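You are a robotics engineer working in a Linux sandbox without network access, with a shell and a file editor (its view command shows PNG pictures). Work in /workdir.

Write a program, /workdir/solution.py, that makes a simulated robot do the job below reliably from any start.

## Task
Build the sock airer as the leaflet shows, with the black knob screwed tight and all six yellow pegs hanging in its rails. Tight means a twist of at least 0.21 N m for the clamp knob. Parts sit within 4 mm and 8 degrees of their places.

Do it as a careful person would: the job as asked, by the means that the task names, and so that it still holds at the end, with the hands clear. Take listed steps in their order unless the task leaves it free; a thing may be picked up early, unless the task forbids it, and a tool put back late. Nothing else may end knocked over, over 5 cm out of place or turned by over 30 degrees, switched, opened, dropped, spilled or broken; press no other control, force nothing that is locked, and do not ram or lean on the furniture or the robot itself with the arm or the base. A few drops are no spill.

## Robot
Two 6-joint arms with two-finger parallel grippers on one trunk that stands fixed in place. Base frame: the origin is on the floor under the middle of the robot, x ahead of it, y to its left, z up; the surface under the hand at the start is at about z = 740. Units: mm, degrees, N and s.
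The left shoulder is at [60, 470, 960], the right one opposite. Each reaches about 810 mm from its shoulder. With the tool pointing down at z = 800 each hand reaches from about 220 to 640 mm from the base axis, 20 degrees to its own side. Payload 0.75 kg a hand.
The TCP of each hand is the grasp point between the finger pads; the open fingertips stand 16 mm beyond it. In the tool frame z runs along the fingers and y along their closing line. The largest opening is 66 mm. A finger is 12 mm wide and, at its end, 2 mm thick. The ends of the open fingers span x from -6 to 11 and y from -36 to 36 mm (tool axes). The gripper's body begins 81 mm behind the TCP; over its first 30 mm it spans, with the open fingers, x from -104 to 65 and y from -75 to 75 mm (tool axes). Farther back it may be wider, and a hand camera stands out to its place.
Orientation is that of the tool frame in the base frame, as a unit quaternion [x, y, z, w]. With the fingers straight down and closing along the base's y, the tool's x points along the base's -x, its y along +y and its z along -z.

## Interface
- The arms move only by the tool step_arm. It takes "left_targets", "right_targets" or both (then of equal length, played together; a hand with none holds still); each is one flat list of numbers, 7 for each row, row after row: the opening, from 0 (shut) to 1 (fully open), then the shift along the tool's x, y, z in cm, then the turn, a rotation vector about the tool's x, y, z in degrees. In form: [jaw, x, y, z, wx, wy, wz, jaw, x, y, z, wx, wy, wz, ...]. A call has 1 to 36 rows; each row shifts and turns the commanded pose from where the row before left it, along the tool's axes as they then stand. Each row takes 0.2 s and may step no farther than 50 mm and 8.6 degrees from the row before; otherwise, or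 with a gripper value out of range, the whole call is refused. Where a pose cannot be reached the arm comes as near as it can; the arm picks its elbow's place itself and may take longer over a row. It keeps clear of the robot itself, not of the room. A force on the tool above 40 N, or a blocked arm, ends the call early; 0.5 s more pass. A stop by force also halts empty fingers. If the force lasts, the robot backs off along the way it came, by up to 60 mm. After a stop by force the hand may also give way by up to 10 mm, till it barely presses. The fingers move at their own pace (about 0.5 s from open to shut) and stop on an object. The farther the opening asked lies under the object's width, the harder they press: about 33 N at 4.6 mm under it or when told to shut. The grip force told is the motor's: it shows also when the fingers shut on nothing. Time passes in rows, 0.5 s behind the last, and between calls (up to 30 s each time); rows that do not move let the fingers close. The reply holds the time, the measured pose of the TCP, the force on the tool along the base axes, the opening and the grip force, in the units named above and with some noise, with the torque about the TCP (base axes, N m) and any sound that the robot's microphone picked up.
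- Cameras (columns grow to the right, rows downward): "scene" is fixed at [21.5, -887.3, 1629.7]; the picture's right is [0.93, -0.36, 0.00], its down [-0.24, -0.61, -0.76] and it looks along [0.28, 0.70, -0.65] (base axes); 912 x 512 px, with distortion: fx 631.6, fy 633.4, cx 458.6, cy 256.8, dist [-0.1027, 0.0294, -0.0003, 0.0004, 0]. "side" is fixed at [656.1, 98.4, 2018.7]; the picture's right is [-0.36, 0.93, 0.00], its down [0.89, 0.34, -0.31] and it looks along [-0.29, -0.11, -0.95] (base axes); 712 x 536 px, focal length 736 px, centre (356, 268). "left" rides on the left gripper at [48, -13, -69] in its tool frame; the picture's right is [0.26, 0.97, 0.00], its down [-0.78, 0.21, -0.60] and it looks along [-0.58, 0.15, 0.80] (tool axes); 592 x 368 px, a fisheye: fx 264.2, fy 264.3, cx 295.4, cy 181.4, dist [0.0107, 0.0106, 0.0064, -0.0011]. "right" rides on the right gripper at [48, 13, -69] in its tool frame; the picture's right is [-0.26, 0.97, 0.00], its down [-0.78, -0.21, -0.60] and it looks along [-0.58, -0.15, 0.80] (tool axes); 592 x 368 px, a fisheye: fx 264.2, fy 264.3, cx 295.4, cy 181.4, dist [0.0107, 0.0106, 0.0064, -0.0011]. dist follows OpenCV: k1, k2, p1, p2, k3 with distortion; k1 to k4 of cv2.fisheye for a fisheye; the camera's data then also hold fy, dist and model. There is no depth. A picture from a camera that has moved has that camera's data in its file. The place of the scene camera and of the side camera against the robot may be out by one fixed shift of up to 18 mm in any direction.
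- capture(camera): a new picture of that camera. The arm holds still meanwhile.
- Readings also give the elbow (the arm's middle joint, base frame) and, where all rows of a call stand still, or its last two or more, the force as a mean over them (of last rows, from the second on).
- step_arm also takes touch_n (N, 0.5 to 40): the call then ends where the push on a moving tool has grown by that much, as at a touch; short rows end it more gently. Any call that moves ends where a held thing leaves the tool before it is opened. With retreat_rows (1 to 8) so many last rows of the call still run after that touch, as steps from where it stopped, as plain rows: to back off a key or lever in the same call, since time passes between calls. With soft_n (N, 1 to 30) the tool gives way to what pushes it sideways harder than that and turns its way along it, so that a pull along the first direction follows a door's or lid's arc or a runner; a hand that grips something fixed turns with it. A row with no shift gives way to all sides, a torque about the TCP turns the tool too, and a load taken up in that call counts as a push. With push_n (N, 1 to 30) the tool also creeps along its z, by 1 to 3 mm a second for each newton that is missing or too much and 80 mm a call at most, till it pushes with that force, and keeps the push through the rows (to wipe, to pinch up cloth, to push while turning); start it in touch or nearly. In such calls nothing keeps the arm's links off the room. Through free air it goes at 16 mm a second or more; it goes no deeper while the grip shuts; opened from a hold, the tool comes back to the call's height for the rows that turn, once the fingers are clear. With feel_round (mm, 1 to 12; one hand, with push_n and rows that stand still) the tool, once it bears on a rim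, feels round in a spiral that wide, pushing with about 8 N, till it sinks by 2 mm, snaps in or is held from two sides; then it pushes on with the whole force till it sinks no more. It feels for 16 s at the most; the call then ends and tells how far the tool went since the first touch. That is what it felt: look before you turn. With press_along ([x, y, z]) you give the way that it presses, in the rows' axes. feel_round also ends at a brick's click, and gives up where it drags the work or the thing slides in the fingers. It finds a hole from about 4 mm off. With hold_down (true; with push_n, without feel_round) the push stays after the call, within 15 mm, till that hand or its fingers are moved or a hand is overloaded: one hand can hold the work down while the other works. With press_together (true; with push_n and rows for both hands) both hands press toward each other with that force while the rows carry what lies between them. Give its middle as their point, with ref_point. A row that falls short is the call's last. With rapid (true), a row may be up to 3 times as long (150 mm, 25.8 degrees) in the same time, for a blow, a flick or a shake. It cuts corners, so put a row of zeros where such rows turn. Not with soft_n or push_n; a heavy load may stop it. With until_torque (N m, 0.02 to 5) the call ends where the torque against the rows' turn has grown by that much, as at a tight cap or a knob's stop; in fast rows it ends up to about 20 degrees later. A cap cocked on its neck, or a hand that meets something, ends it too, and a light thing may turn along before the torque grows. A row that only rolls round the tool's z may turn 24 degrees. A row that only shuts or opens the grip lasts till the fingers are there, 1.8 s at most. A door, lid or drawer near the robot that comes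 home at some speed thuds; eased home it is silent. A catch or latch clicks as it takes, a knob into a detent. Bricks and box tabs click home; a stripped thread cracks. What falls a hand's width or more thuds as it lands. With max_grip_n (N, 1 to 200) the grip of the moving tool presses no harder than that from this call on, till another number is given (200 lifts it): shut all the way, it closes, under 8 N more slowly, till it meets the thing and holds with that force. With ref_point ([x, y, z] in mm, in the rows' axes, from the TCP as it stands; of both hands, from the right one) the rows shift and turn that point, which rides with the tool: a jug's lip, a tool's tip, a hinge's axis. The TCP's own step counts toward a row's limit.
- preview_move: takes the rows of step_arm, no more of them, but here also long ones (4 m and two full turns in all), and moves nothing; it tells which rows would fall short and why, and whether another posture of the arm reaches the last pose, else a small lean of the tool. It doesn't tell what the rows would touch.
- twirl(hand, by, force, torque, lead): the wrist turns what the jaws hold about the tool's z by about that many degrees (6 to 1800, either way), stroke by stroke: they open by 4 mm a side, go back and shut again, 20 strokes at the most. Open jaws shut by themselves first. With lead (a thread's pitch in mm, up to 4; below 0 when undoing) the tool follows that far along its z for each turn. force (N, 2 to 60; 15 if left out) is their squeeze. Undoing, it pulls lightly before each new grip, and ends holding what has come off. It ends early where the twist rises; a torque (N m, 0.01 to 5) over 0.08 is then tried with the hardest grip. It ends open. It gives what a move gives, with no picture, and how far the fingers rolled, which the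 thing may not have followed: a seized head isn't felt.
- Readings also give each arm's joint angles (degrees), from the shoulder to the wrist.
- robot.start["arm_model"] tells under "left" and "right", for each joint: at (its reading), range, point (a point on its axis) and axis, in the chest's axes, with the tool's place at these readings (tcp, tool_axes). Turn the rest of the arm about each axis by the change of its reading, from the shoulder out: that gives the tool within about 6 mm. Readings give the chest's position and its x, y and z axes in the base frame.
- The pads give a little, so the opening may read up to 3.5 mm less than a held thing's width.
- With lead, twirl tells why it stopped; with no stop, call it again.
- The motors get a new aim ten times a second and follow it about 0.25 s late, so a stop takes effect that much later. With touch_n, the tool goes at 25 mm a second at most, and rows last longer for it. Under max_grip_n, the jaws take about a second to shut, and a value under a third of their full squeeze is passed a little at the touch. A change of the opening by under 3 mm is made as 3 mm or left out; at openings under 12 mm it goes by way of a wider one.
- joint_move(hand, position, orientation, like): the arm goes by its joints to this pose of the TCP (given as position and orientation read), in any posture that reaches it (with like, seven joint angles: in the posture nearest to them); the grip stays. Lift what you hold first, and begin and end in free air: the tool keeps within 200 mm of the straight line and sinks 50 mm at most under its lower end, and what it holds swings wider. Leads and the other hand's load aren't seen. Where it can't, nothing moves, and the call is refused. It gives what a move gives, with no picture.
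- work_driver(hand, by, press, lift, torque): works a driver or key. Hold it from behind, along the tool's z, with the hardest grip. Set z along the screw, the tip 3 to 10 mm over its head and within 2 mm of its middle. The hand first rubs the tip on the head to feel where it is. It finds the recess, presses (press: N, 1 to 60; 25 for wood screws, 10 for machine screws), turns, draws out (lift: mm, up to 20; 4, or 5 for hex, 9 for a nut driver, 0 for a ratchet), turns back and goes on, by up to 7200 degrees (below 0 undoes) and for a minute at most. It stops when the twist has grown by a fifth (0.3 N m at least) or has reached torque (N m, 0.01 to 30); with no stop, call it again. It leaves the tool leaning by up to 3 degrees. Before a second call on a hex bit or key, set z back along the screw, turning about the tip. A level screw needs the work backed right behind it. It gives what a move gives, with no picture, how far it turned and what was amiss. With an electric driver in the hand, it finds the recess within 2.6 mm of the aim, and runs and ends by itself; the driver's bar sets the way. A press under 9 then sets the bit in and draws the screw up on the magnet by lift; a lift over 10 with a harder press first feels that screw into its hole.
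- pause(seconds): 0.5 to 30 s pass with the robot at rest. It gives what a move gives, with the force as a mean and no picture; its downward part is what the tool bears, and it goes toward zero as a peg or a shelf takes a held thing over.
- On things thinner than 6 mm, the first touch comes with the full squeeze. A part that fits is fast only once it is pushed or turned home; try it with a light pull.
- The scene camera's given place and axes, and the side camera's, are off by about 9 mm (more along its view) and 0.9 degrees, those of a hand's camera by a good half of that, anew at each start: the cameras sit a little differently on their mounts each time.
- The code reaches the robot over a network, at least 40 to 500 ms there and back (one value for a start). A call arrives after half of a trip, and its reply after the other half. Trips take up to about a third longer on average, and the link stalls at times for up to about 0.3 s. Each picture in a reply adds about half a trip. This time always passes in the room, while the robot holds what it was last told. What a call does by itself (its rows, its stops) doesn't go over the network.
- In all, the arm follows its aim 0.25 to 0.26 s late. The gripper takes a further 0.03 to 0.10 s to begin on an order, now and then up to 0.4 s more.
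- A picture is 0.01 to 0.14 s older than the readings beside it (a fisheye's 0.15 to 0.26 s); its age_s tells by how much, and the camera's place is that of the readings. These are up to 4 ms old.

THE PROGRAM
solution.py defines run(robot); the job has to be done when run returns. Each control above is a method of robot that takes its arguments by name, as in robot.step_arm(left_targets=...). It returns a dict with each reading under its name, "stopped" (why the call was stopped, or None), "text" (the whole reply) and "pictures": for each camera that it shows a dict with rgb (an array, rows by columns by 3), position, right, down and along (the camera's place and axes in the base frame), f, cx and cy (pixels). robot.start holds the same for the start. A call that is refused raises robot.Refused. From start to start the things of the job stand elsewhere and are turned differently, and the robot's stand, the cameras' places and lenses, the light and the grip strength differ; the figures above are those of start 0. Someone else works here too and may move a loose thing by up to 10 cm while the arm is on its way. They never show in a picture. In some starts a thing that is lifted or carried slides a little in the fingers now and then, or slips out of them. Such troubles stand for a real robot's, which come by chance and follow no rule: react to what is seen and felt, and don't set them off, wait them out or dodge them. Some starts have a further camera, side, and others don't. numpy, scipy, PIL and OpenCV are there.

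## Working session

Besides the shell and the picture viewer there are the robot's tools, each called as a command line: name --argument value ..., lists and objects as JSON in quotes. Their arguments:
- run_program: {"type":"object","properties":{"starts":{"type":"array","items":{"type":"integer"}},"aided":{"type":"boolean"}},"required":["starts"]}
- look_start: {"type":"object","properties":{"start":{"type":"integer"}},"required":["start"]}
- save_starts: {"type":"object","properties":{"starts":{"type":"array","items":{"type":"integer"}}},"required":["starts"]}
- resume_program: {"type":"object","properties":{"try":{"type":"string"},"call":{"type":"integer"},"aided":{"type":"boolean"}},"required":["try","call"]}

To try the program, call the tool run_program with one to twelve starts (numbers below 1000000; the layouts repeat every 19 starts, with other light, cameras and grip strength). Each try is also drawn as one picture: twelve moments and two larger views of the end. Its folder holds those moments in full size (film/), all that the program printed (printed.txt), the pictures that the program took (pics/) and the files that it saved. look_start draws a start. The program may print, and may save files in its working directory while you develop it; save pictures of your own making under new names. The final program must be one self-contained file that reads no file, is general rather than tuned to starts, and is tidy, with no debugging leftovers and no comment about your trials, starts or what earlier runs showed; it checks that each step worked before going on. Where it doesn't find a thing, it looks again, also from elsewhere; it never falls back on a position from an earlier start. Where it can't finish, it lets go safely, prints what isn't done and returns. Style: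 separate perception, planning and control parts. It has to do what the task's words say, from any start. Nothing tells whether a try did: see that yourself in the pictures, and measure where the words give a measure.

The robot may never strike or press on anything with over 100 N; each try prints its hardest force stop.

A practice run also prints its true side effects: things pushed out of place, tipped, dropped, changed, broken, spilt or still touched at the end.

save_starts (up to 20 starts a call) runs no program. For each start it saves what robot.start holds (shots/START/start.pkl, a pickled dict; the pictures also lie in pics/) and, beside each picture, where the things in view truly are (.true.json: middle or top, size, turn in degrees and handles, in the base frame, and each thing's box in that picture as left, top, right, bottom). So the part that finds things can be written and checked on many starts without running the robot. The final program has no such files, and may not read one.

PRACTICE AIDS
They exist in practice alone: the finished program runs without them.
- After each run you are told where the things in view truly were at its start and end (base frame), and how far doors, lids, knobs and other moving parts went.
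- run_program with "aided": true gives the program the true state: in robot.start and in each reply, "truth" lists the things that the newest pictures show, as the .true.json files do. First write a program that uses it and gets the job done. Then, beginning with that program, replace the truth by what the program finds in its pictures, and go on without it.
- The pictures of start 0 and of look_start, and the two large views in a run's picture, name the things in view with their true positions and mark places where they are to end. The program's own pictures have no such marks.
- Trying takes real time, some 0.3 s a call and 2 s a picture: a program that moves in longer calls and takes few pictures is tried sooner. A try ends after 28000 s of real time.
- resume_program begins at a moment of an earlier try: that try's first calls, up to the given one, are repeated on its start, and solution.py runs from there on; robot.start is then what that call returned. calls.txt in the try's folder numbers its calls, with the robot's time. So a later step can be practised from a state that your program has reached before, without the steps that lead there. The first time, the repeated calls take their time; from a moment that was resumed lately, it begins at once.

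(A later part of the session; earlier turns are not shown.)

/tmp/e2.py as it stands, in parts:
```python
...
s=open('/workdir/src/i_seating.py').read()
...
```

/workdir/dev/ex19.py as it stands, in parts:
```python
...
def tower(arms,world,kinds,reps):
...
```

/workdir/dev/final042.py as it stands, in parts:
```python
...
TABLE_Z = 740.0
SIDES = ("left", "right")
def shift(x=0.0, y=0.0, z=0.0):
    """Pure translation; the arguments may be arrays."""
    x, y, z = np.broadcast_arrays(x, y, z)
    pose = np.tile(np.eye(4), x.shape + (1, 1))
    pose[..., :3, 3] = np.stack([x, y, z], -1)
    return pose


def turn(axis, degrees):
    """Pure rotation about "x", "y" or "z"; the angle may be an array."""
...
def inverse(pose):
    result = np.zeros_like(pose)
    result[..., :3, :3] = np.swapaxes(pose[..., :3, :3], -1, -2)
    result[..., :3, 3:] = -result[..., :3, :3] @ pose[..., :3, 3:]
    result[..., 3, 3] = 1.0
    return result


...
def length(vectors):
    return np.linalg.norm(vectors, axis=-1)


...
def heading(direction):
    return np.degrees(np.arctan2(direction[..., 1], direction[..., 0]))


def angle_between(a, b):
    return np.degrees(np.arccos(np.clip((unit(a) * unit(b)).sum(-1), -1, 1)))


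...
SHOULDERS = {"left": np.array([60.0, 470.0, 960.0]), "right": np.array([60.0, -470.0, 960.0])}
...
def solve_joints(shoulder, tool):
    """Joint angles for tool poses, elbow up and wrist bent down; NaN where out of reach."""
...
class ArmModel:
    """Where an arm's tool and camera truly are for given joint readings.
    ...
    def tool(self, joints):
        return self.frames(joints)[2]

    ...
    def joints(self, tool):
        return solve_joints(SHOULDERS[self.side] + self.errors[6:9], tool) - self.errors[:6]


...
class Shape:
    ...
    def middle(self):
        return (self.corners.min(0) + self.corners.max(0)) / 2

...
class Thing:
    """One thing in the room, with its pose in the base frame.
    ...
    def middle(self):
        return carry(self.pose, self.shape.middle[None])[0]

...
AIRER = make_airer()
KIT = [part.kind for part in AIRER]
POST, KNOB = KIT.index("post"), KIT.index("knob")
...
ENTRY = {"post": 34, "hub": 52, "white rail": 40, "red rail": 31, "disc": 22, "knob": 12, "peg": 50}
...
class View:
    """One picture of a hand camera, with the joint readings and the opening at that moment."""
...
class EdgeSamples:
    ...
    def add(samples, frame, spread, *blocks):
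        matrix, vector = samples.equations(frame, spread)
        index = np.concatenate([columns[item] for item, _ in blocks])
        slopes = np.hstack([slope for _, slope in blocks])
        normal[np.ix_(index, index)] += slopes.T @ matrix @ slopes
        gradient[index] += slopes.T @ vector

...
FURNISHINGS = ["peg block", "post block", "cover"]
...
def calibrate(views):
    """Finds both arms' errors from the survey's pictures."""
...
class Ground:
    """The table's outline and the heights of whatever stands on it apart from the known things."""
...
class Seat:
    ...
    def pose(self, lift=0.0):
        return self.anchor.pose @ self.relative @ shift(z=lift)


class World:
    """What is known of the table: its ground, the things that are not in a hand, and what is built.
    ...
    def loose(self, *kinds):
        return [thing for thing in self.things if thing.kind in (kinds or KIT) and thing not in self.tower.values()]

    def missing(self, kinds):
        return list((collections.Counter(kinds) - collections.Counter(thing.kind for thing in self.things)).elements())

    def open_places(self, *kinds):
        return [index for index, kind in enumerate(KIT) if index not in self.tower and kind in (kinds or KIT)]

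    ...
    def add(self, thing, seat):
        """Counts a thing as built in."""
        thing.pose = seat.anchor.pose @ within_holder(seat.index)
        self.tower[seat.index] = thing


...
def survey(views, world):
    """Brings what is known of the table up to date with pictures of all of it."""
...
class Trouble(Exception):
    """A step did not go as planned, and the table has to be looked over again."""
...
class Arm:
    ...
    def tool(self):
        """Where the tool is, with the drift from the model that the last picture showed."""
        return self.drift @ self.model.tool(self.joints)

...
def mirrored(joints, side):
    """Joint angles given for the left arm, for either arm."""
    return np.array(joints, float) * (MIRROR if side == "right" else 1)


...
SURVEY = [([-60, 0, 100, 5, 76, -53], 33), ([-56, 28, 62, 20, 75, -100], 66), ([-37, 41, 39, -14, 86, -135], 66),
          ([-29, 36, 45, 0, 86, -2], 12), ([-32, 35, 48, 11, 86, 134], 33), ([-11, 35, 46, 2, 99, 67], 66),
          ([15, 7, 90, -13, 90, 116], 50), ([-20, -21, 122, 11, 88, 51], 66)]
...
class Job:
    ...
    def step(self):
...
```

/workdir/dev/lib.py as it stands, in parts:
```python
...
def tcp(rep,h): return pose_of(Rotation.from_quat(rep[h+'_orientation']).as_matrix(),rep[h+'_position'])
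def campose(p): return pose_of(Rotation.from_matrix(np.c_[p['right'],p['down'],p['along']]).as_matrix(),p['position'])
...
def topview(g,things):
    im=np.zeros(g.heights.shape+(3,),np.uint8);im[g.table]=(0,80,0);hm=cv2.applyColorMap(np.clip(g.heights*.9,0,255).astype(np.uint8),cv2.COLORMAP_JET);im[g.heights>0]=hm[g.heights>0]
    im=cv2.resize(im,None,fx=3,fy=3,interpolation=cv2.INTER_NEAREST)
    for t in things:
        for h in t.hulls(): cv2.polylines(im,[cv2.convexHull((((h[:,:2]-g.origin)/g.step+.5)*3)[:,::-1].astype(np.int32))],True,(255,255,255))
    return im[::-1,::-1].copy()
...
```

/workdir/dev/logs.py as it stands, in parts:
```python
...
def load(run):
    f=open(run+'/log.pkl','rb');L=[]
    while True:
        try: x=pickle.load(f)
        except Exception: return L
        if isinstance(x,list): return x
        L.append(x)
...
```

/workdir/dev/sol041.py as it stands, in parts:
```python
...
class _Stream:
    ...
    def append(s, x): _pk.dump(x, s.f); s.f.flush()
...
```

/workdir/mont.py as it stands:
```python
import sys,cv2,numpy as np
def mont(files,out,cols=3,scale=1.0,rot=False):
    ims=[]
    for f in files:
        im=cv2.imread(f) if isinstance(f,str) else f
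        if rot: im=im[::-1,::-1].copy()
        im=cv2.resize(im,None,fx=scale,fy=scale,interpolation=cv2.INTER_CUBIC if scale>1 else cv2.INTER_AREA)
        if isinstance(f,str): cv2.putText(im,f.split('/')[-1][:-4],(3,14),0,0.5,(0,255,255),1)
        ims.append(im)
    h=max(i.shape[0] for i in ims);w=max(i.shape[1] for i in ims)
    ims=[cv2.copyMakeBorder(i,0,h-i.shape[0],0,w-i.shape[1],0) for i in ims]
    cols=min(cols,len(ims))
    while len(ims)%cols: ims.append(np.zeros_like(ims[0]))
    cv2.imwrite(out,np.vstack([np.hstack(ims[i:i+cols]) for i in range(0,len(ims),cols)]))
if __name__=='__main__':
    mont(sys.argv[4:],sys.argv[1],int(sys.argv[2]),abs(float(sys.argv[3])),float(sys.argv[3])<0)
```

```bash
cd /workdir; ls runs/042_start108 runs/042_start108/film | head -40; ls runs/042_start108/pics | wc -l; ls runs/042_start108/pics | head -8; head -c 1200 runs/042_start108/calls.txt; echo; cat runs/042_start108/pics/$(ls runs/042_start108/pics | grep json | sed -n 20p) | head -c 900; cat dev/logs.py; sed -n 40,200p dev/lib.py
```

```text
runs/042_start108:
calls.txt
film
film.png
pics
printed.txt
solution.py

runs/042_start108/film:
00_0s.png
01_45s.png
02_131s.png
03_195s.png
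04_321s.png
05_444s.png
06_688s.png
07_968s.png
08_1205s.png
09_1469s.png
10_1830s.png
11_2159s.png
502
000_left.json
000_left.png
000_right.json
000_right.png
000_scene.json
000_scene.png
000_side.json
000_side.png
1 0.9 s joint_move
2 1.9 s joint_move
3 7.5 s step_arm
4 10.3 s step_arm
5 10.6 s capture
6 14.5 s step_arm
7 14.8 s capture
8 19.1 s step_arm
9 19.4 s capture
10 24.5 s step_arm
11 24.8 s capture
12 31.2 s step_arm
13 31.5 s capture
14 35.8 s step_arm
15 36.1 s capture
16 40.4 s step_arm
17 40.7 s capture
18 45.2 s step_arm
19 45.4 s capture
20 50.0 s step_arm
21 54.4 s step_arm
22 54.7 s capture
23 59.2 s step_arm
24 59.5 s capture
25 63.8 s step_arm
26 64.1 s capture
27 68.4 s step_arm
28 68.7 s capture
29 75.0 s step_arm
30 75.2 s capture
31 80.2 s step_arm
32 80.5 s capture
33 84.4 s step_arm
34 84.9 s capture
35 88.8 s step_arm
36 89.1 s capture
37 94.5 s step_arm
38 130.8 s step_arm
39 132.7 s step_arm
40 132.9 s capture
41 135.2 s step_arm
42 136.2 s step_arm
43 137.4 s step_arm
44 138.8 s step_arm
45 140.2 s step_arm
46 142.4 s step_arm
47 146.8 s step_arm
48 147.1 s capture
49 149.6 s step_arm
50 151.2 s step_arm
51 152.2 s joint_move
52 153.6 s step_arm
53 156.6 s step_arm
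54 156.8 s capture
55 163.0 s step_arm
56 169.4 s step_arm
57 171.2 s step_arm
58 171.5 s capture
59 174.1 s step_arm
60 175.5 s step_arm
61 176.8 s step_arm
62 184.9 s step_arm
63 192.8 s step_arm
64 
{"position": [201.0, -155.9, 1071.0], "right": [0.1128, 0.9933, 0.0259], "down": [0.7338, -0.1009, 0.6719], "along": [0.67, -0.0568, -0.7403], "f": 264.2, "cx": 295.4, "cy": 181.4, "fy": 264.3, "dist": [0.0107, 0.0106, 0.0064, -0.0011], "model": "fisheye", "age_s": 0.163}import pickle,cv2,glob,numpy as np
def load(run):
    f=open(run+'/log.pkl','rb');L=[]
    while True:
        try: x=pickle.load(f)
        except Exception: return L
        if isinstance(x,list): return x
        L.append(x)
def pic(p): return dict(p,rgb=cv2.imdecode(p['rgb'],1))
def full(rep): return dict(rep,pictures={k:pic(v) for k,v in rep['pictures'].items()})
def compare(things,truth):
    tt=[t for t in truth if t['name'] in KIND];A=[];B=[]
    for t in things:
        if t.kind in('base','hub','disc','red rail','white rail','post block'):
            c=[x for x in tt if KIND[x['name']]==t.kind]
            if c: A.append(t.middle()[:2]);B.append(c[0]['centre'][:2])
    A=np.array(A);B=np.array(B);a=A-A.mean(0);b=B-B.mean(0);th=np.degrees(np.arctan2((a[:,0]*b[:,1]-a[:,1]*b[:,0]).sum(),(a*b).sum()))
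    G=shift(*B.mean(0))@turn('z',th)@shift(*-A.mean(0));out=[]
    for t in things:
        c=[x for x in tt if KIND[x['name']]==t.kind];m=carry(G,t.middle()[None])[0]
        if not c: continue
        x=min(c,key=lambda x:length(m[:2]-x['centre'][:2]));p=360/len(symmetries(t.kind));dy=(heading((G@t.pose)[:3,0])-x['yaw']+p/2)%p-p/2
        e=length(m[:2]-x['centre'][:2])
        if e>2.5 or (p>20 and abs(dy)>7) or (t.pose[2,2]<.9)!=(x['tilt']>20): out.append(f"{t.kind} {e:.1f}mm {dy:.0f}deg up{t.pose[2,2]:.1f}/{x['tilt']}")
    return f'n={len(things)} gauge {B.mean(0)-A.mean(0)} {th:.1f}',out
def topview(g,things):
    im=np.zeros(g.heights.shape+(3,),np.uint8);im[g.table]=(0,80,0);hm=cv2.applyColorMap(np.clip(g.heights*.9,0,255).astype(np.uint8),cv2.COLORMAP_JET);im[g.heights>0]=hm[g.heights>0]
    im=cv2.resize(im,None,fx=3,fy=3,interpolation=cv2.INTER_NEAREST)
    for t in things:
        for h in t.hulls(): cv2.polylines(im,[cv2.convexHull((((h[:,:2]-g.origin)/g.step+.5)*3)[:,::-1].astype(np.int32))],True,(255,255,255))
    return im[::-1,::-1].copy()
import re
def watch_views(run):
    tags={int(m[2]):int(m[1]) for l in open(run+'/trace.txt') for m in [re.match(r'\s*(\d+).* watch .*\[v(\d+)\]',l)] if m}
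    L=load(run)
    for n,k,r in L:
        if n=='capture': p=r['pictures'][k['camera']]
        if n=='note' and k['tag']=='view' and k['n'] in tags:
            m=ArmModel(k['side']);m.errors=k['errors'];v=View(pic(p),m,k['joints'],k['opening']);th=[Thing(*t) for t in k['things']];held=None
            last=th[-1]
            if len(th)>1 and last.distance(carry(k['tool'],PAD[None]))[0]<1 and k['opening']<np.max(GRIPS[last.kind][2])+2:
                held=th.pop();held.pose=v.tool@inverse(k['tool'])@held.pose;v.hidden|=v.covered_by(held.hulls())
            tower={}
            for t in th:
                if t.kind=='peg':
                    i=min(range(7,13),key=lambda i:length((tower[HOLDERS[i]].pose@within_holder(i))[:3,3]-t.pose[:3,3]))
                else: i=KIT.index(t.kind)
                tower[i]=t
            yield k['n'],tags[k['n']],v,tower,held
def crop(v,things,point,sc=4,r=(60,50)):
    im=draw(v,things,sc,.8,True);p=v.project(point[None])[0];h,w=im.shape[:2];x,y=int(w-p[0]*sc),int(h-p[1]*sc)
    im=cv2.copyMakeBorder(im,400,400,400,400,0);return im[400+y-r[1]*sc:400+y+r[1]*sc,400+x-r[0]*sc:400+x+r[0]*sc].copy()
def logged_views(run):
    L=load(run);out={}
    for n,k,r in L:
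        if n=='capture': p=pic(r['pictures'][k['camera']])
        if n=='note' and k['tag']=='view':
            m=ArmModel(k['side']);m.errors=k['errors'];out[k['n']]=(View(p,m,k['joints'],k['opening']),[Thing(*t) for t in k['things']],k)
    return out
import io as _io
class _U(pickle.Unpickler):
    def persistent_load(s,p):
        if p=='refused': return KeyError
        if p=='rgb': return np.zeros((368,592,3),np.uint8)
        if p.startswith('ground:'):
            g=Ground.__new__(Ground);g.__dict__.update(pickle.load(open(p[7:],'rb')));return g
        return None if p=='robot' else SHAPES[p[6:]] if p.startswith('shape:') else globals()[p[6:]]
    def find_class(s,m,n): return globals()[n] if m=='__main__' else super().find_class(m,n)
def first_ground(run):
    cps=checkpoints(run);job=_U(open(f'{run}/cp{cps[1]}.pkl','rb')).load();views=views_between(run,0,cps[1],job.models);label_colours(views);return Ground(views,job.world.things)
def restore(run,call):
    job=_U(open(f'{run}/cp{call}.pkl','rb')).load()
    if job.world and not hasattr(job.world,'foreign'): job.world.foreign=_U(open(f'{run}/cp{checkpoints(run)[1]}.pkl','rb')).load().world.ground
    return job
def checkpoints(run): return sorted(int(re.search(r'cp(\d+)',f)[1]) for f in glob.glob(run+'/cp*.pkl'))
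def views_between(run,a,b,models,L=None):
    L=L or load(run);st=L[0][2];rm={h:inverse(tcp(st,h))@campose(st['pictures'][h]) for h in SIDES};c=0;out=[];last=st
    for n,k,r in L[1:]:
        if n=='note': continue
        c+=1
        if n=='capture':
            if a<c<=b:
                h=k['camera'];p=pic(r['pictures'][h]);v=View(p,models[h],solve_joints(SHOULDERS[h],campose(p)@inverse(rm[h])),last[h+'_width']);v.call=c;out.append(v)
        elif isinstance(r,dict): last=r
    return out
```

View /workdir/runs/042_start108/film.png

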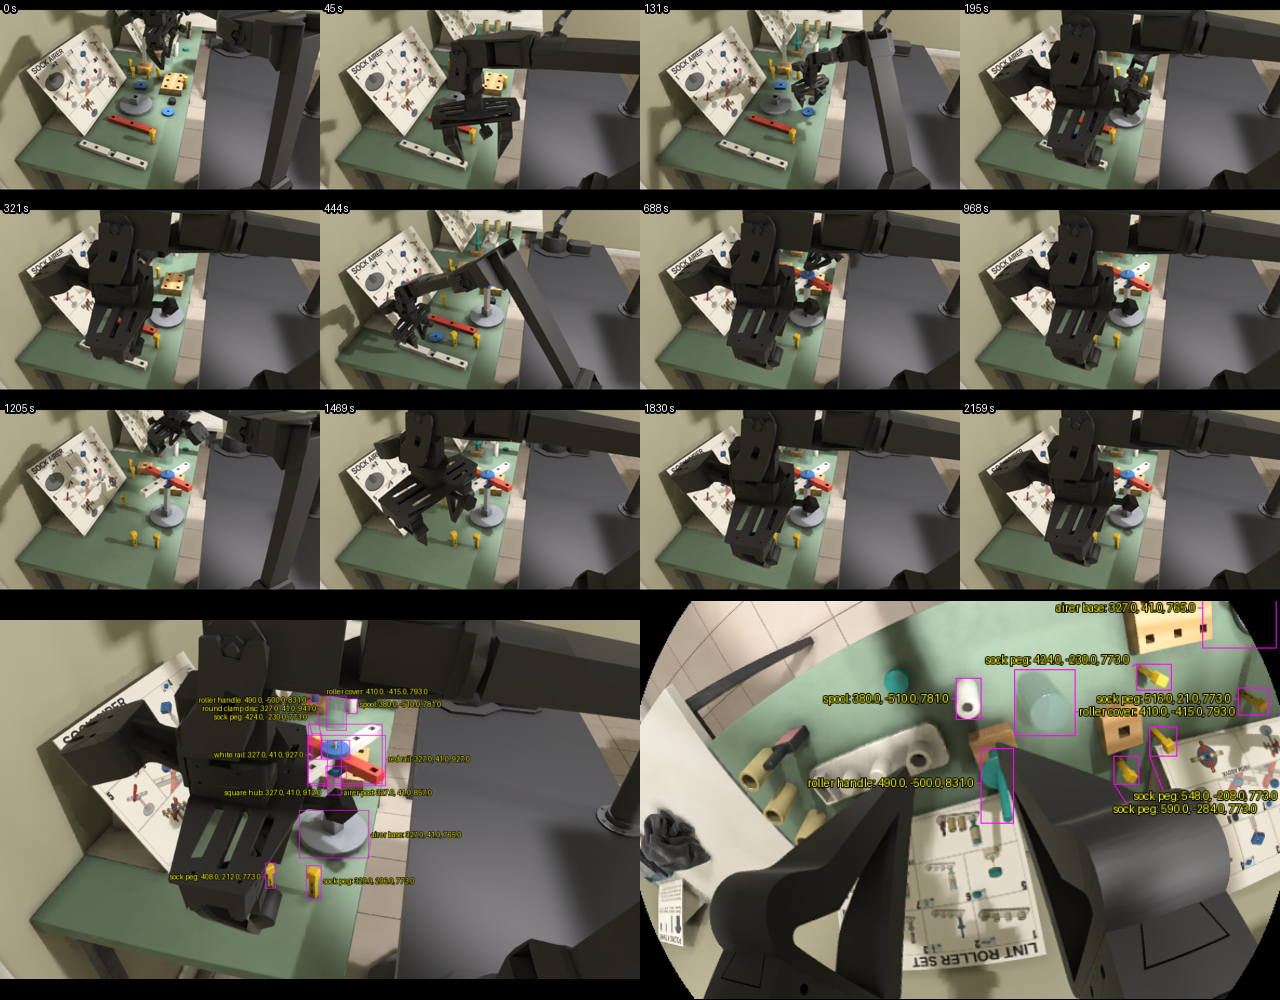

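```bash
cd /workdir && cat dev/mont.py 2>/dev/null || cat mont.py; ls runs/042_start108/pics | grep png | sed -n '5,12p'; awk '$2>640 && $2<830' runs/042_start108/calls.txt | awk '{printf "%s:%s:%s ", $1,$2,substr($4,1,4)}'; echo; grep -c capture runs/042_start108/calls.txt; ls runs/042_start108/pics | grep -c png
```

```text
import sys,cv2,numpy as np
def mont(files,out,cols=3,scale=1.0,rot=False):
    ims=[]
    for f in files:
        im=cv2.imread(f) if isinstance(f,str) else f
        if rot: im=im[::-1,::-1].copy()
        im=cv2.resize(im,None,fx=scale,fy=scale,interpolation=cv2.INTER_CUBIC if scale>1 else cv2.INTER_AREA)
        if isinstance(f,str): cv2.putText(im,f.split('/')[-1][:-4],(3,14),0,0.5,(0,255,255),1)
        ims.append(im)
    h=max(i.shape[0] for i in ims);w=max(i.shape[1] for i in ims)
    ims=[cv2.copyMakeBorder(i,0,h-i.shape[0],0,w-i.shape[1],0) for i in ims]
    cols=min(cols,len(ims))
    while len(ims)%cols: ims.append(np.zeros_like(ims[0]))
    cv2.imwrite(out,np.vstack([np.hstack(ims[i:i+cols]) for i in range(0,len(ims),cols)]))
if __name__=='__main__':
    mont(sys.argv[4:],sys.argv[1],int(sys.argv[2]),abs(float(sys.argv[3])),float(sys.argv[3])<0)
006_left.png
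009_left.png
011_left.png
014_left.png
017_left.png
019_left.png
022_left.png
024_left.png
254:641.1:step 255:642.9:step 256:644.7:step 257:646.4:step 258:648.2:step 259:650.0:step 260:651.8:step 261:653.1:step 262:653.5:capt 263:655.9:step 264:656.2:capt 265:658.9:step 266:659.1:capt 267:662.0:step 268:663.2:step 269:664.4:step 270:666.1:step 271:667.3:step 272:669.1:step 273:670.9:step 274:672.6:step 275:674.4:step 276:676.2:step 277:677.9:step 278:679.7:step 279:681.5:step 280:683.2:step 281:683.4:capt 282:687.8:step 283:688.1:capt 284:689.6:step 285:690.7:step 286:692.5:step 287:694.3:step 288:696.1:step 289:697.9:step 290:699.7:step 291:701.5:step 292:703.3:step 293:705.0:step 294:706.8:step 295:708.4:step 296:708.7:capt 297:711.2:step 298:711.5:capt 299:713.0:step 300:714.1:step 301:715.3:step 302:717.1:step 303:718.9:step 304:720.7:step 305:722.5:step 306:724.3:step 307:725.5:step 308:727.2:step 309:729.0:step 310:730.8:step 311:732.6:step 312:734.2:step 313:734.5:capt 314:739.2:step 315:739.6:capt 316:742.2:step 317:742.5:capt 318:744.2:step 319:745.4:step 320:747.1:step 321:748.3:step 322:750.1:step 323:751.9:step 324:753.7:step 325:755.5:step 326:757.2:step 327:759.0:step 328:760.8:step 329:762.6:step 330:764.2:step 331:764.4:capt 332:767.0:step 333:767.3:capt 334:771.0:step 335:771.3:capt 336:774.0:step 337:774.3:capt 338:775.6:join 339:776.8:step 340:779.8:step 341:780.0:capt 342:788.5:step 343:792.1:step 344:793.3:step 345:798.3:step 346:798.6:capt 347:802.4:step 348:802.6:capt 349:807.2:step 350:807.4:capt 351:812.5:step 352:812.8:capt 353:819.3:step 354:819.6:capt 355:823.9:step 356:824.2:capt 357:828.6:step 358:828.8:capt 
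247
251
```

```bash
cd /workdir && cat > dev/fin.py <<'EOF'
"""Pictures of a run of the final build: call number -> file"""
import glob,re,json,cv2,numpy as np
def shots(run):
    run='/workdir/runs/'+run
    calls=[(int(l.split()[0]),float(l.split()[1])) for l in open(run+'/calls.txt') if 'capture' in l]
    fs=sorted((f for f in glob.glob(run+'/pics/*.png') if not f.split('/')[-1].startswith('000')),key=lambda f:int(f.split('/')[-1].split('_')[0]))
    return {c:(t,f) for (c,t),f in zip(calls,fs)}
def picture(f):
    p=json.load(open(f[:-4]+'.json'));p['rgb']=cv2.imread(f)[...,::-1].copy();return p
EOF
cd dev && python - <<'EOF'
from fin import *
from mont import mont
S=shots('042_start108');ims=[]
for c,(t,f) in S.items():
    if 225<c<=341:
        im=cv2.imread(f)[::-1,::-1].copy();p=picture(f);print(c,t,f.split('/')[-1],p['position'],p['along'])
        if c>=245:
            im=cv2.resize(im[60:260,190:410],None,fx=1.6,fy=1.6,interpolation=cv2.INTER_CUBIC);im=(255*(im/255)**.7).astype(np.uint8);cv2.putText(im,str(c),(3,14),0,.5,(0,255,255),1);ims.append(im)
mont(ims,'/workdir/view/k108.png',4)
EOF
```

```text
226 567.6 264_left.png [294.0, 87.6, 1038.1] [0.4086, -0.6404, -0.6504]
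228 570.2 266_left.png [293.2, 87.9, 1024.9] [0.4018, -0.6442, -0.6508]
230 572.4 268_left.png [292.4, 88.9, 1017.7] [0.3993, -0.6521, -0.6445]
235 580.1 274_left.png [289.3, 100.6, 1051.2] [0.4087, -0.6516, -0.6391]
239 599.3 278_right.png [332.0, -52.8, 869.4] [-0.0806, -0.2244, -0.9712]
247 627.5 287_right.png [335.2, 39.2, 1080.8] [-0.2891, 0.0509, -0.9559]
249 633.1 289_right.png [340.2, 19.8, 1066.7] [-0.2652, 0.221, -0.9386]
262 653.5 303_right.png [335.8, 25.2, 1066.9] [-0.2727, 0.205, -0.94]
264 656.2 305_right.png [344.3, 18.1, 1066.0] [-0.2796, 0.2114, -0.9366]
266 659.1 307_right.png [340.9, 22.0, 1066.5] [-0.2816, 0.1908, -0.9404]
281 683.4 322_right.png [332.4, 25.3, 1068.5] [-0.2409, 0.2085, -0.9479]
283 688.1 325_right.png [307.3, 34.3, 1066.5] [-0.0074, 0.0815, -0.9966]
296 708.7 338_right.png [311.3, 33.4, 1065.9] [-0.0196, 0.0679, -0.9975]
298 711.5 340_right.png [309.1, 36.5, 1065.8] [-0.0309, 0.0681, -0.9972]
313 734.5 356_right.png [315.5, 38.2, 1066.7] [-0.0369, 0.0558, -0.9977]
315 739.6 358_right.png [323.7, 16.2, 1065.0] [-0.104, 0.2434, -0.9643]
317 742.5 360_right.png [324.1, 17.3, 1066.0] [-0.1207, 0.2366, -0.9641]
331 764.4 375_right.png [325.9, 22.6, 1059.9] [-0.13, 0.2478, -0.9601]
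333 767.3 377_right.png [327.0, 23.0, 1061.8] [-0.1123, 0.2633, -0.9581]
335 771.3 379_right.png [315.7, 28.9, 1061.9] [-0.0203, 0.2086, -0.9778]
337 774.3 381_right.png [316.1, 26.2, 1062.1] [-0.0326, 0.2056, -0.9781]
341 780.0 385_right.png [291.4, 10.8, 1095.5] [-0.0358, 0.2063, -0.9779]
```

View /workdir/view/k108.png

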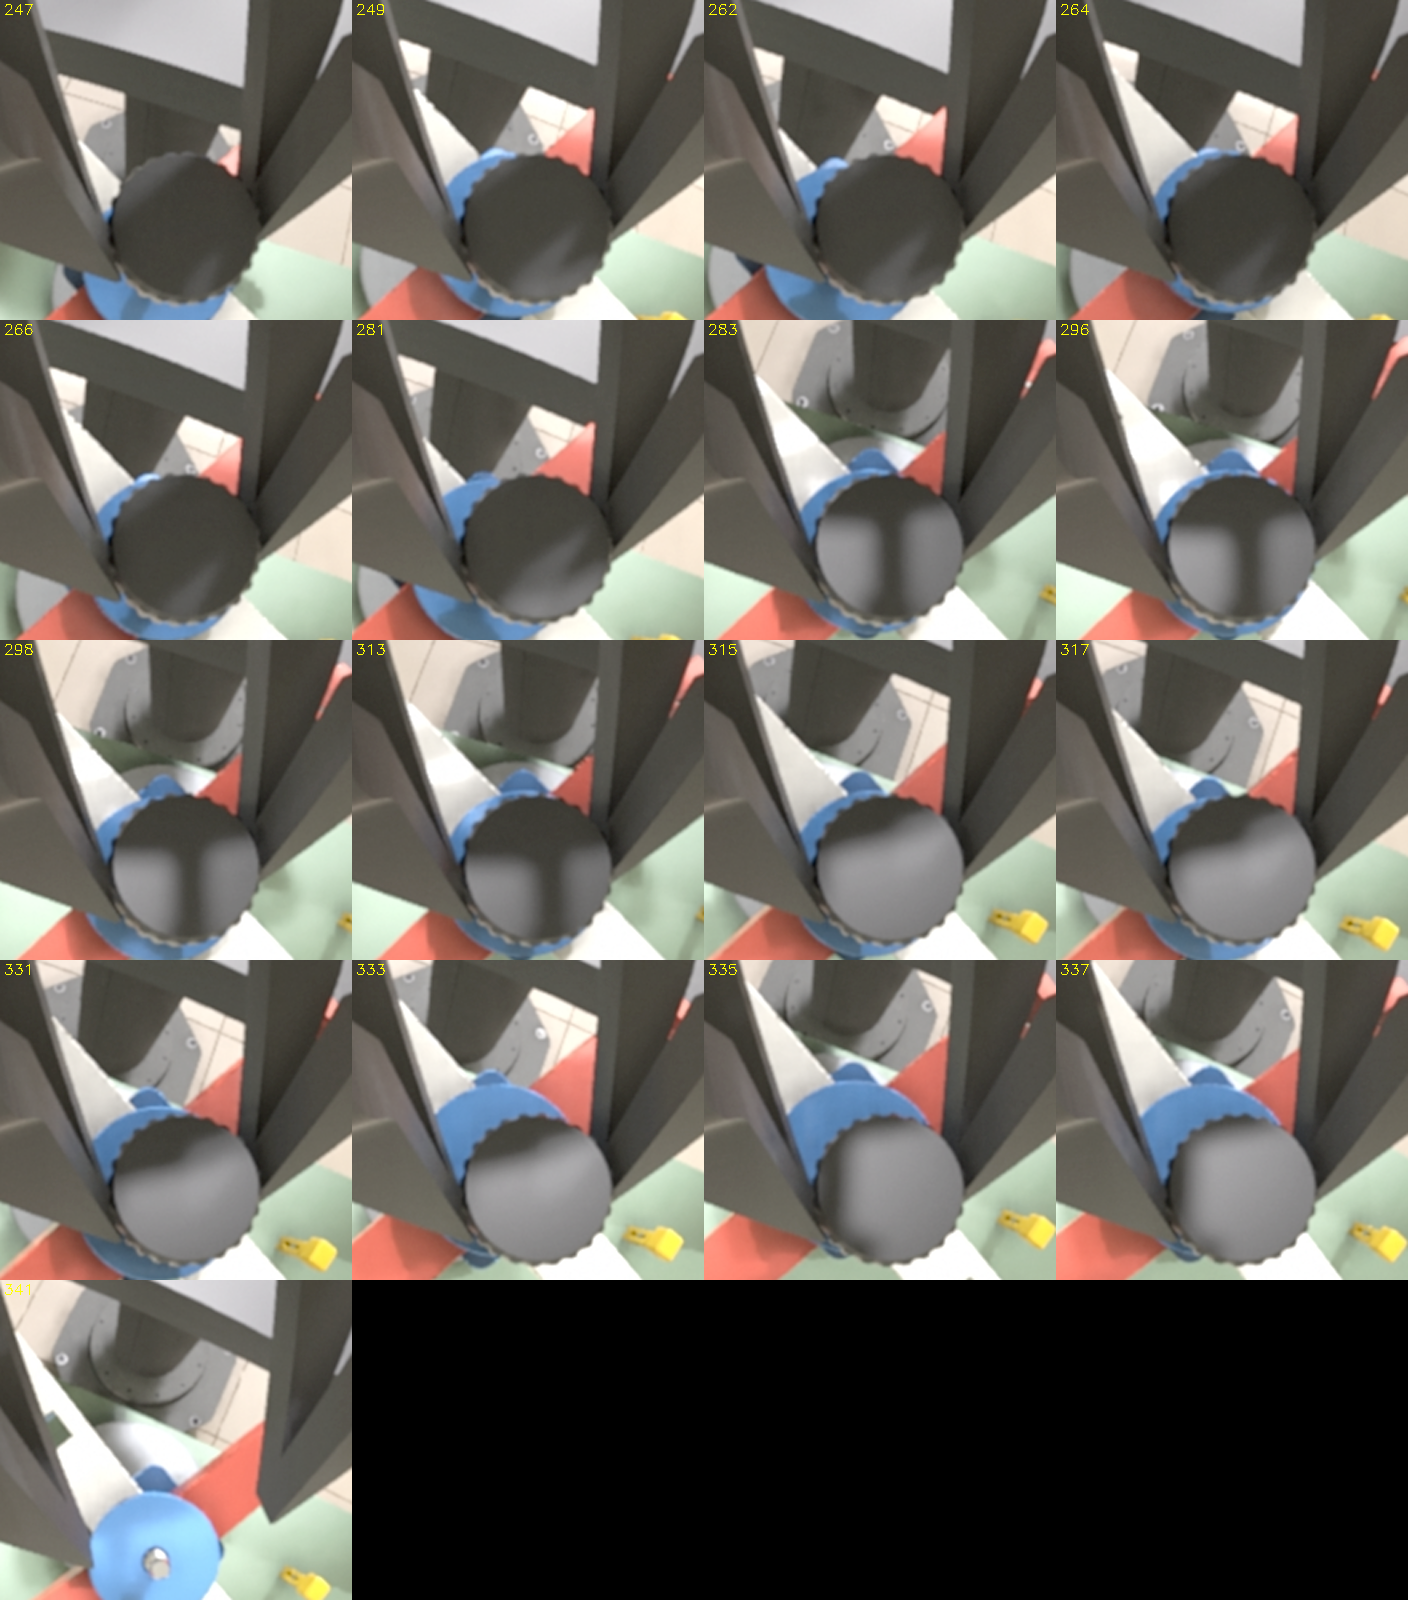

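```bash
cd /workdir/dev && export OMP_NUM_THREADS=1 && cat >> fin.py <<'EOF'
import lib
from lib import *
def all_views(run,models):
    """call -> View; the opening is guessed (survey poses: as commanded, else 66)"""
    out={};rm={}
    st=pickle.load(open('/workdir/shots/0/start.pkl','rb'))
    for h in SIDES: rm[h]=inverse(tcp(st,h))@campose(st['pictures'][h])
    for c,(t,f) in shots(run).items():
        h='left' if 'left' in f.split('/')[-1] else 'right';p=picture(f);q=solve_joints(SHOULDERS[h],campose(p)@inverse(rm[h]))
        d=[np.abs(mirrored(j,h)-q).max() for j,_ in SURVEY];k=int(np.argmin(d))
        out[c]=(p,h,q,SURVEY[k][1] if d[k]<4 else None)
    return out
def view(V,c,models,opening=66):
    p,h,q,o=V[c];return View(p,models[h],q,opening if o is None else o)
def sweeps(V):
    res=[];cur=[]
    for c,(p,h,q,o) in V.items():
        if o is not None and (not cur or c-cur[-1]<8) and not (cur and h=='left' and V[cur[-1]][1]=='right'): cur.append(c)
        else:
            if len(cur)>6: res.append(cur)
            cur=[c] if o is not None else []
    return res+([cur] if len(cur)>6 else [])
def first_world(run):
    import os
    f=f'/workdir/runs/{run}/first.pkl';models={h:ArmModel(h) for h in SIDES};V=all_views(run,models)
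    if os.path.exists(f):
        e,th,g=pickle.load(open(f,'rb'))
        for h in SIDES: models[h].errors=e[h]
        G=Ground.__new__(Ground);G.__dict__.update(g);w=World([Thing(*t) for t in th],G);w.foreign=G;return V,models,w
    views=[view(V,c,models) for c in sweeps(V)[0]];calibrate(views);w=World([],None);survey(views,w)
    pickle.dump(({h:models[h].errors for h in SIDES},[(t.kind,t.pose) for t in w.things],w.ground.__dict__),open(f,'wb'));return V,models,w
def listing(w): return '; '.join(f'{t.kind} {t.middle().round().astype(int).tolist()} {heading(t.pose[:3,0]):.0f}/{t.pose[2,2]:.1f}' for t in w.things)
EOF
cat > t72.py <<'EOF'
from fin import *
from multiprocessing import Pool
def one(r):
    V,m,w=first_world(r);cv2.imwrite(f'/workdir/view/top_{r}.png',topview(w.ground,w.things))
    return f"{r} sweeps {[(s[0],s[-1],len(s)) for s in sweeps(V)]}\n{listing(w)}\nmissing {w.missing(KIT+FURNISHINGS)} errors {m['left'].errors} {m['right'].errors}"
if __name__=='__main__':
  with Pool(2) as p:
    for r in p.imap(one,['042_start106','042_start108','042_start111']): print(r,flush=True)
  mont([f'/workdir/view/top_042_start{n}.png' for n in (106,108,111)],'/workdir/view/tops.png',2)
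EOF
python t72.py
```

```text
042_start106 sweeps [(5, 36, 16), (516, 547, 16), (551, 582, 16), (586, 617, 16), (621, 653, 16), (657, 688, 16)]
base [450, 118, 766] 171/1.0; hub [506, -22, 746] -3/1.0; disc [310, 88, 745] 8/1.0; red rail [435, 232, 749] 2/1.0; white rail [416, 315, 749] 165/1.0; peg block [357, -91, 758] 91/1.0; post block [502, -124, 760] 84/1.0; post [502, -124, 847] 84/1.0; peg [587, -157, 772] 101/1.0; peg [588, -249, 772] 66/1.0; peg [281, -131, 772] 111/1.0; peg [295, 23, 772] 146/1.0; peg [429, -18, 772] -127/1.0; peg [490, -203, 772] 128/1.0; knob [429, -489, 751] -0/1.0; cover [414, -311, 793] 6/1.0
missing [] errors [ 0.82  0.25 -0.5  -0.94  1.18  1.71 -0.46  2.75  3.02  0.25 -5.7   3.51 -0.27 -0.04 -0.62] [-0.94  0.13 -0.36  3.64 -0.51  0.82  1.67 -1.11  2.14 -1.29 -0.18 -1.15 -0.59 -0.28  0.18]
042_start108 sweeps [(5, 36, 16), (346, 377, 16), (404, 435, 16), (462, 493, 16), (520, 551, 16), (555, 586, 16), (590, 621, 16), (625, 656, 16), (660, 692, 16), (696, 727, 16)]
base [466, -6, 766] -99/1.0; hub [485, -152, 746] 7/1.0; disc [321, 10, 745] 14/1.0; red rail [444, 118, 749] 169/1.0; white rail [465, 269, 749] 170/1.0; peg block [332, -183, 758] 91/1.0; post block [502, -293, 760] 4/1.0; post [502, -293, 847] 4/1.0; peg [343, 184, 772] 69/1.0; peg [541, -214, 772] 17/1.0; peg [582, -291, 772] 53/1.0; peg [467, -224, 772] -5/1.0; peg [418, -235, 772] -121/1.0; knob [316, -58, 751] -0/1.0; cover [403, -420, 793] -0/1.0; peg [275, -182, 772] -68/1.0
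missing [] errors [ 1.22  0.03 -0.02 -4.9   0.84  3.75  0.53  3.26  3.95  3.43  0.04 -3.14  0.12  0.47 -0.04] [-0.02  0.21  0.07 -1.65  1.93  0.93 -1.08 -0.31  3.46  1.2  -3.92 -4.64 -0.24  0.11  0.39]
042_start111 sweeps [(5, 36, 16), (206, 237, 16), (2401, 2432, 16)]
base [449, 14, 766] -93/1.0; hub [466, -146, 746] -5/1.0; disc [324, 0, 745] -0/1.0; red rail [417, 118, 749] 180/1.0; white rail [426, 240, 749] 148/1.0; peg block [364, -195, 758] 90/1.0; post block [503, -264, 760] 85/1.0; post [503, -265, 847] 86/1.0; peg [590, -287, 772] 77/1.0; peg [377, -340, 772] 2/1.0; peg [430, -303, 772] 95/1.0; peg [437, -260, 772] -74/1.0; peg [296, -62, 772] 76/1.0; peg [308, -193, 772] 68/1.0; knob [559, 8, 751] 0/1.0; cover [419, -415, 793] 3/1.0
missing [] errors [-0.25  0.54 -0.32  1.13 -2.42 -2.64 -0.31  0.44  5.69 -4.15 -1.26 -8.11  0.16  0.02  0.04] [ 0.34  0.25 -0.2  -1.61 -1.74 -2.67  1.74  1.7   3.12 -3.73 -2.77 -6.58  0.26  0.03 -0.24]
```

View /workdir/view/tops.png

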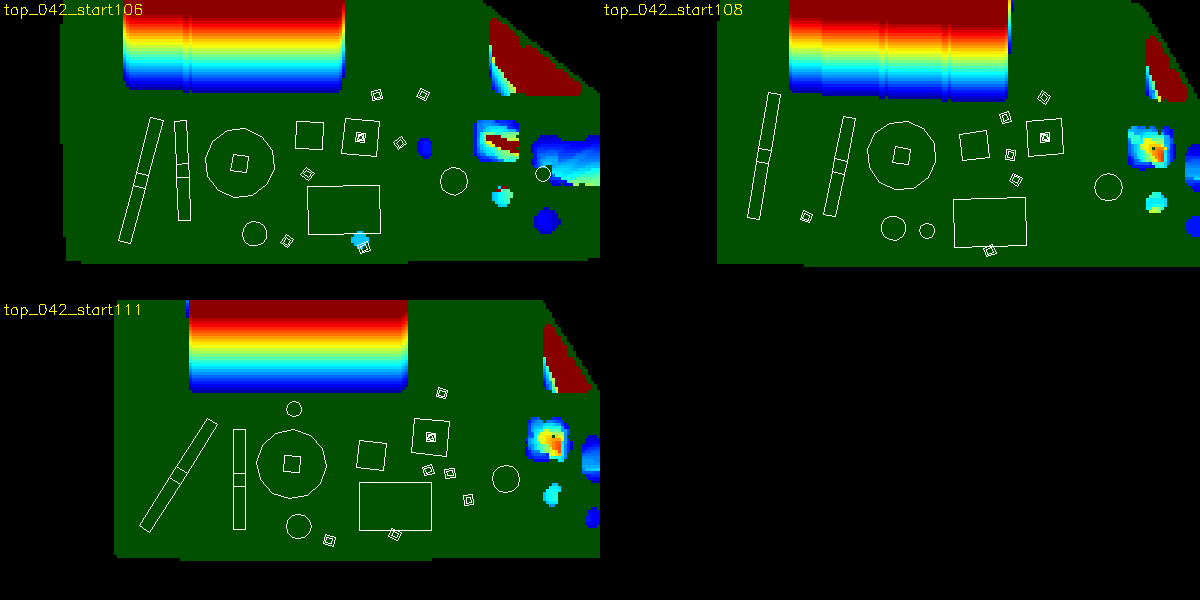

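```bash
cd /workdir/dev && export OMP_NUM_THREADS=1 && cat > t73.py <<'EOF'
from fin import *
V,m,w=first_world('042_start111')
out=[];last=None
for c,(p,h,q,o) in V.items():
    if c>237 and c<760 or c>2330 and c<2401 or c>2432 and c<2500:
        T=m[h].tool(q);t=(T@shift(z=25))[:3,3].round().astype(int)
        if last is None or length(t-last)>25: out.append(f"{c}{h[0]}{tuple(t.tolist())}".replace(' ',''))
        last=t
print(' '.join(out))
EOF
python t73.py
```

```text
241r(580,-410,815) 248r(486,-176,816) 257r(591,-349,813) 263r(542,-352,814) 2436r(492,-414,765) 2442r(645,-434,773) 2448r(620,-413,769) 2457r(339,-54,972) 2470r(323,-62,975) 2474l(555,11,770) 2480l(338,-67,975) 2493l(324,-48,994)
```

```bash
cd /workdir/dev && export OMP_NUM_THREADS=1 && cat >> fin.py <<'EOF'
def with_tower(w,x,y,yaw,indices):
    site=shift(x,y,TABLE_Z)@turn('z',yaw);w.site=site
    for i in indices:
        c=w.loose(KIT[i]);w.things.remove(c[0]);t=Thing(KIT[i],site@AIRER[i].pose);w.tower[i]=t;w.things.append(t)
def save_world(name,m,w): pickle.dump(({h:m[h].errors for h in SIDES},[(t.kind,t.pose,t.support,t.is_askew,next((i for i,u in w.tower.items() if u is t),None)) for t in w.things],w.ground.__dict__,w.foreign.__dict__,w.site),open(f'/workdir/dev/w_{name}.pkl','wb'))
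def load_world(name):
    e,th,g,f,site=pickle.load(open(f'/workdir/dev/w_{name}.pkl','rb'));m={h:ArmModel(h) for h in SIDES}
    for h in SIDES: m[h].errors=e[h]
    G,F=Ground.__new__(Ground),Ground.__new__(Ground);G.__dict__.update(g);F.__dict__.update(f);w=World([],G);w.foreign=F;w.site=site
    for k,p,s,a,i in th:
        t=Thing(k,p);t.support,t.is_askew=s,a;w.things.append(t)
        if i is not None: w.tower[i]=t
    return m,w
class Sim(Job):
    def __init__(s,m,w): s.models=m;s.world=w;s.seatings={};s.relays=collections.Counter();s.log=[]
    def info(s,m,pose):
        T=pose@m.grasp.pose;q=s.models[m.side].joints(T);return '%s%.0f/%.0f'%(m.side[0],angle_between(T[:3,2],-Z),q[2])
    def relay(s,m):
        a=m.thing.middle()[:2].round();m.thing.pose=m.goal;m.thing.skew=0;s.log.append('~%s(%.0f,%.0f>%.0f,%.0f)'%(m.thing.kind[:4],*a,*m.thing.middle()[:2]))
    def slide(s,m): s.log.append('slide'+s.info(m,m.goal));m.thing.pose=m.goal
    def seat(s,m): s.log.append(m.thing.kind[:4].upper()+s.info(m,m.goal.pose(ENTRY[m.thing.kind])));s.world.add(m.thing,m.goal)
    def arm_for(s,side): raise Trouble('SHOVE')
    def play(s,steps=40):
        w=s.world
        try:
            for _ in range(steps):
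                if not w.open_places(): return ''
                if KNOB in w.tower: w.is_tight=True
                try: s.step()
                except Rethink as e: s.log.append('SKEW' if 'squarely' in str(e) else 'DARE')
                else: w.daring=0
            return 'LOOP'
        except Trouble as e: return str(e)
EOF
cat > t74.py <<'EOF'
from fin import *
V,m,w=first_world('042_start111');with_tower(w,329,-56,157,range(5))
survey([view(V,c,m) for c in sweeps(V)[1]],w);print(listing(w),sorted(w.tower));save_world('111',m,w)
cv2.imwrite('/workdir/view/top.png',cv2.resize(topview(w.ground,w.things),None,fx=1.5,fy=1.5))
lib.TRACE=lambda *a,**k:print(*a)
j=Sim(m,w);print(j.play(5),j.log)
EOF
python t74.py 2>&1 | cut -c1-700
```

```text
base [331, -58, 766] 165/1.0; post [331, -58, 857] 165/1.0; hub [332, -58, 912] 166/1.0; white rail [332, -58, 927] 165/1.0; red rail [332, -58, 927] -104/1.0; peg block [365, -199, 758] 92/1.0; post block [503, -264, 760] 85/1.0; peg [590, -287, 772] 75/1.0; peg [377, -340, 772] 8/1.0; peg [430, -303, 772] 95/1.0; peg [436, -260, 772] -73/1.0; knob [558, 8, 751] -0/1.0; cover [419, -415, 793] 2/1.0; disc [485, -424, 745] 14/1.0; peg [589, -352, 772] -100/1.0; peg [583, -414, 772] 138/1.0 [0, 1, 2, 3, 4]
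direct disc 5 [ 485.05 -423.72] inf left
relay for disc 5 [ 485.05 -423.72] inf None None
free disc ['peg', 'peg', 'peg', 'peg'] 0 0.0 0
relay for peg 7 [ 583.   -414.35] 15.872676852137653 right [ 486. -174.]
direct disc 5 [ 485.05 -423.72] inf left
relay for disc 5 [ 485.05 -423.72] inf None None
free disc ['peg', 'peg', 'peg', 'peg'] 0 0 0
relay for peg 8 [ 589.08 -352.17] 14.444702984239829 right [ 558. -354.]
direct disc 5 [ 485.05 -423.72] inf left
relay for disc 5 [ 485.05 -423.72] inf None None
free disc ['peg', 'peg', 'peg', 'peg'] 0 0 0
relay for peg 9 [ 558. -354.] 11.909190943987262 right [ 546. -360.]
direct disc 5 [ 485.05 -423.72] inf left
relay for disc 5 [ 485.05 -423.72] inf None None
free disc ['peg', 'peg', 'peg', 'peg'] 0 0 0
relay for peg 9 [ 546. -360.] 11.897813861359412 right [ 546. -360.]
direct disc 5 [ 485.05 -423.72] inf left
relay for disc 5 [ 485.05 -423.72] inf None None
free disc ['peg', 'peg', 'peg', 'peg'] 0 0 0
relay for peg 9 [ 546. -360.] 11.897813861359412 right [ 546. -360.]
LOOP ['~peg(583,-414>486,-174)', '~peg(589,-352>558,-354)', '~peg(558,-354>546,-360)', '~peg(546,-360>546,-360)', '~peg(546,-360>546,-360)']
```

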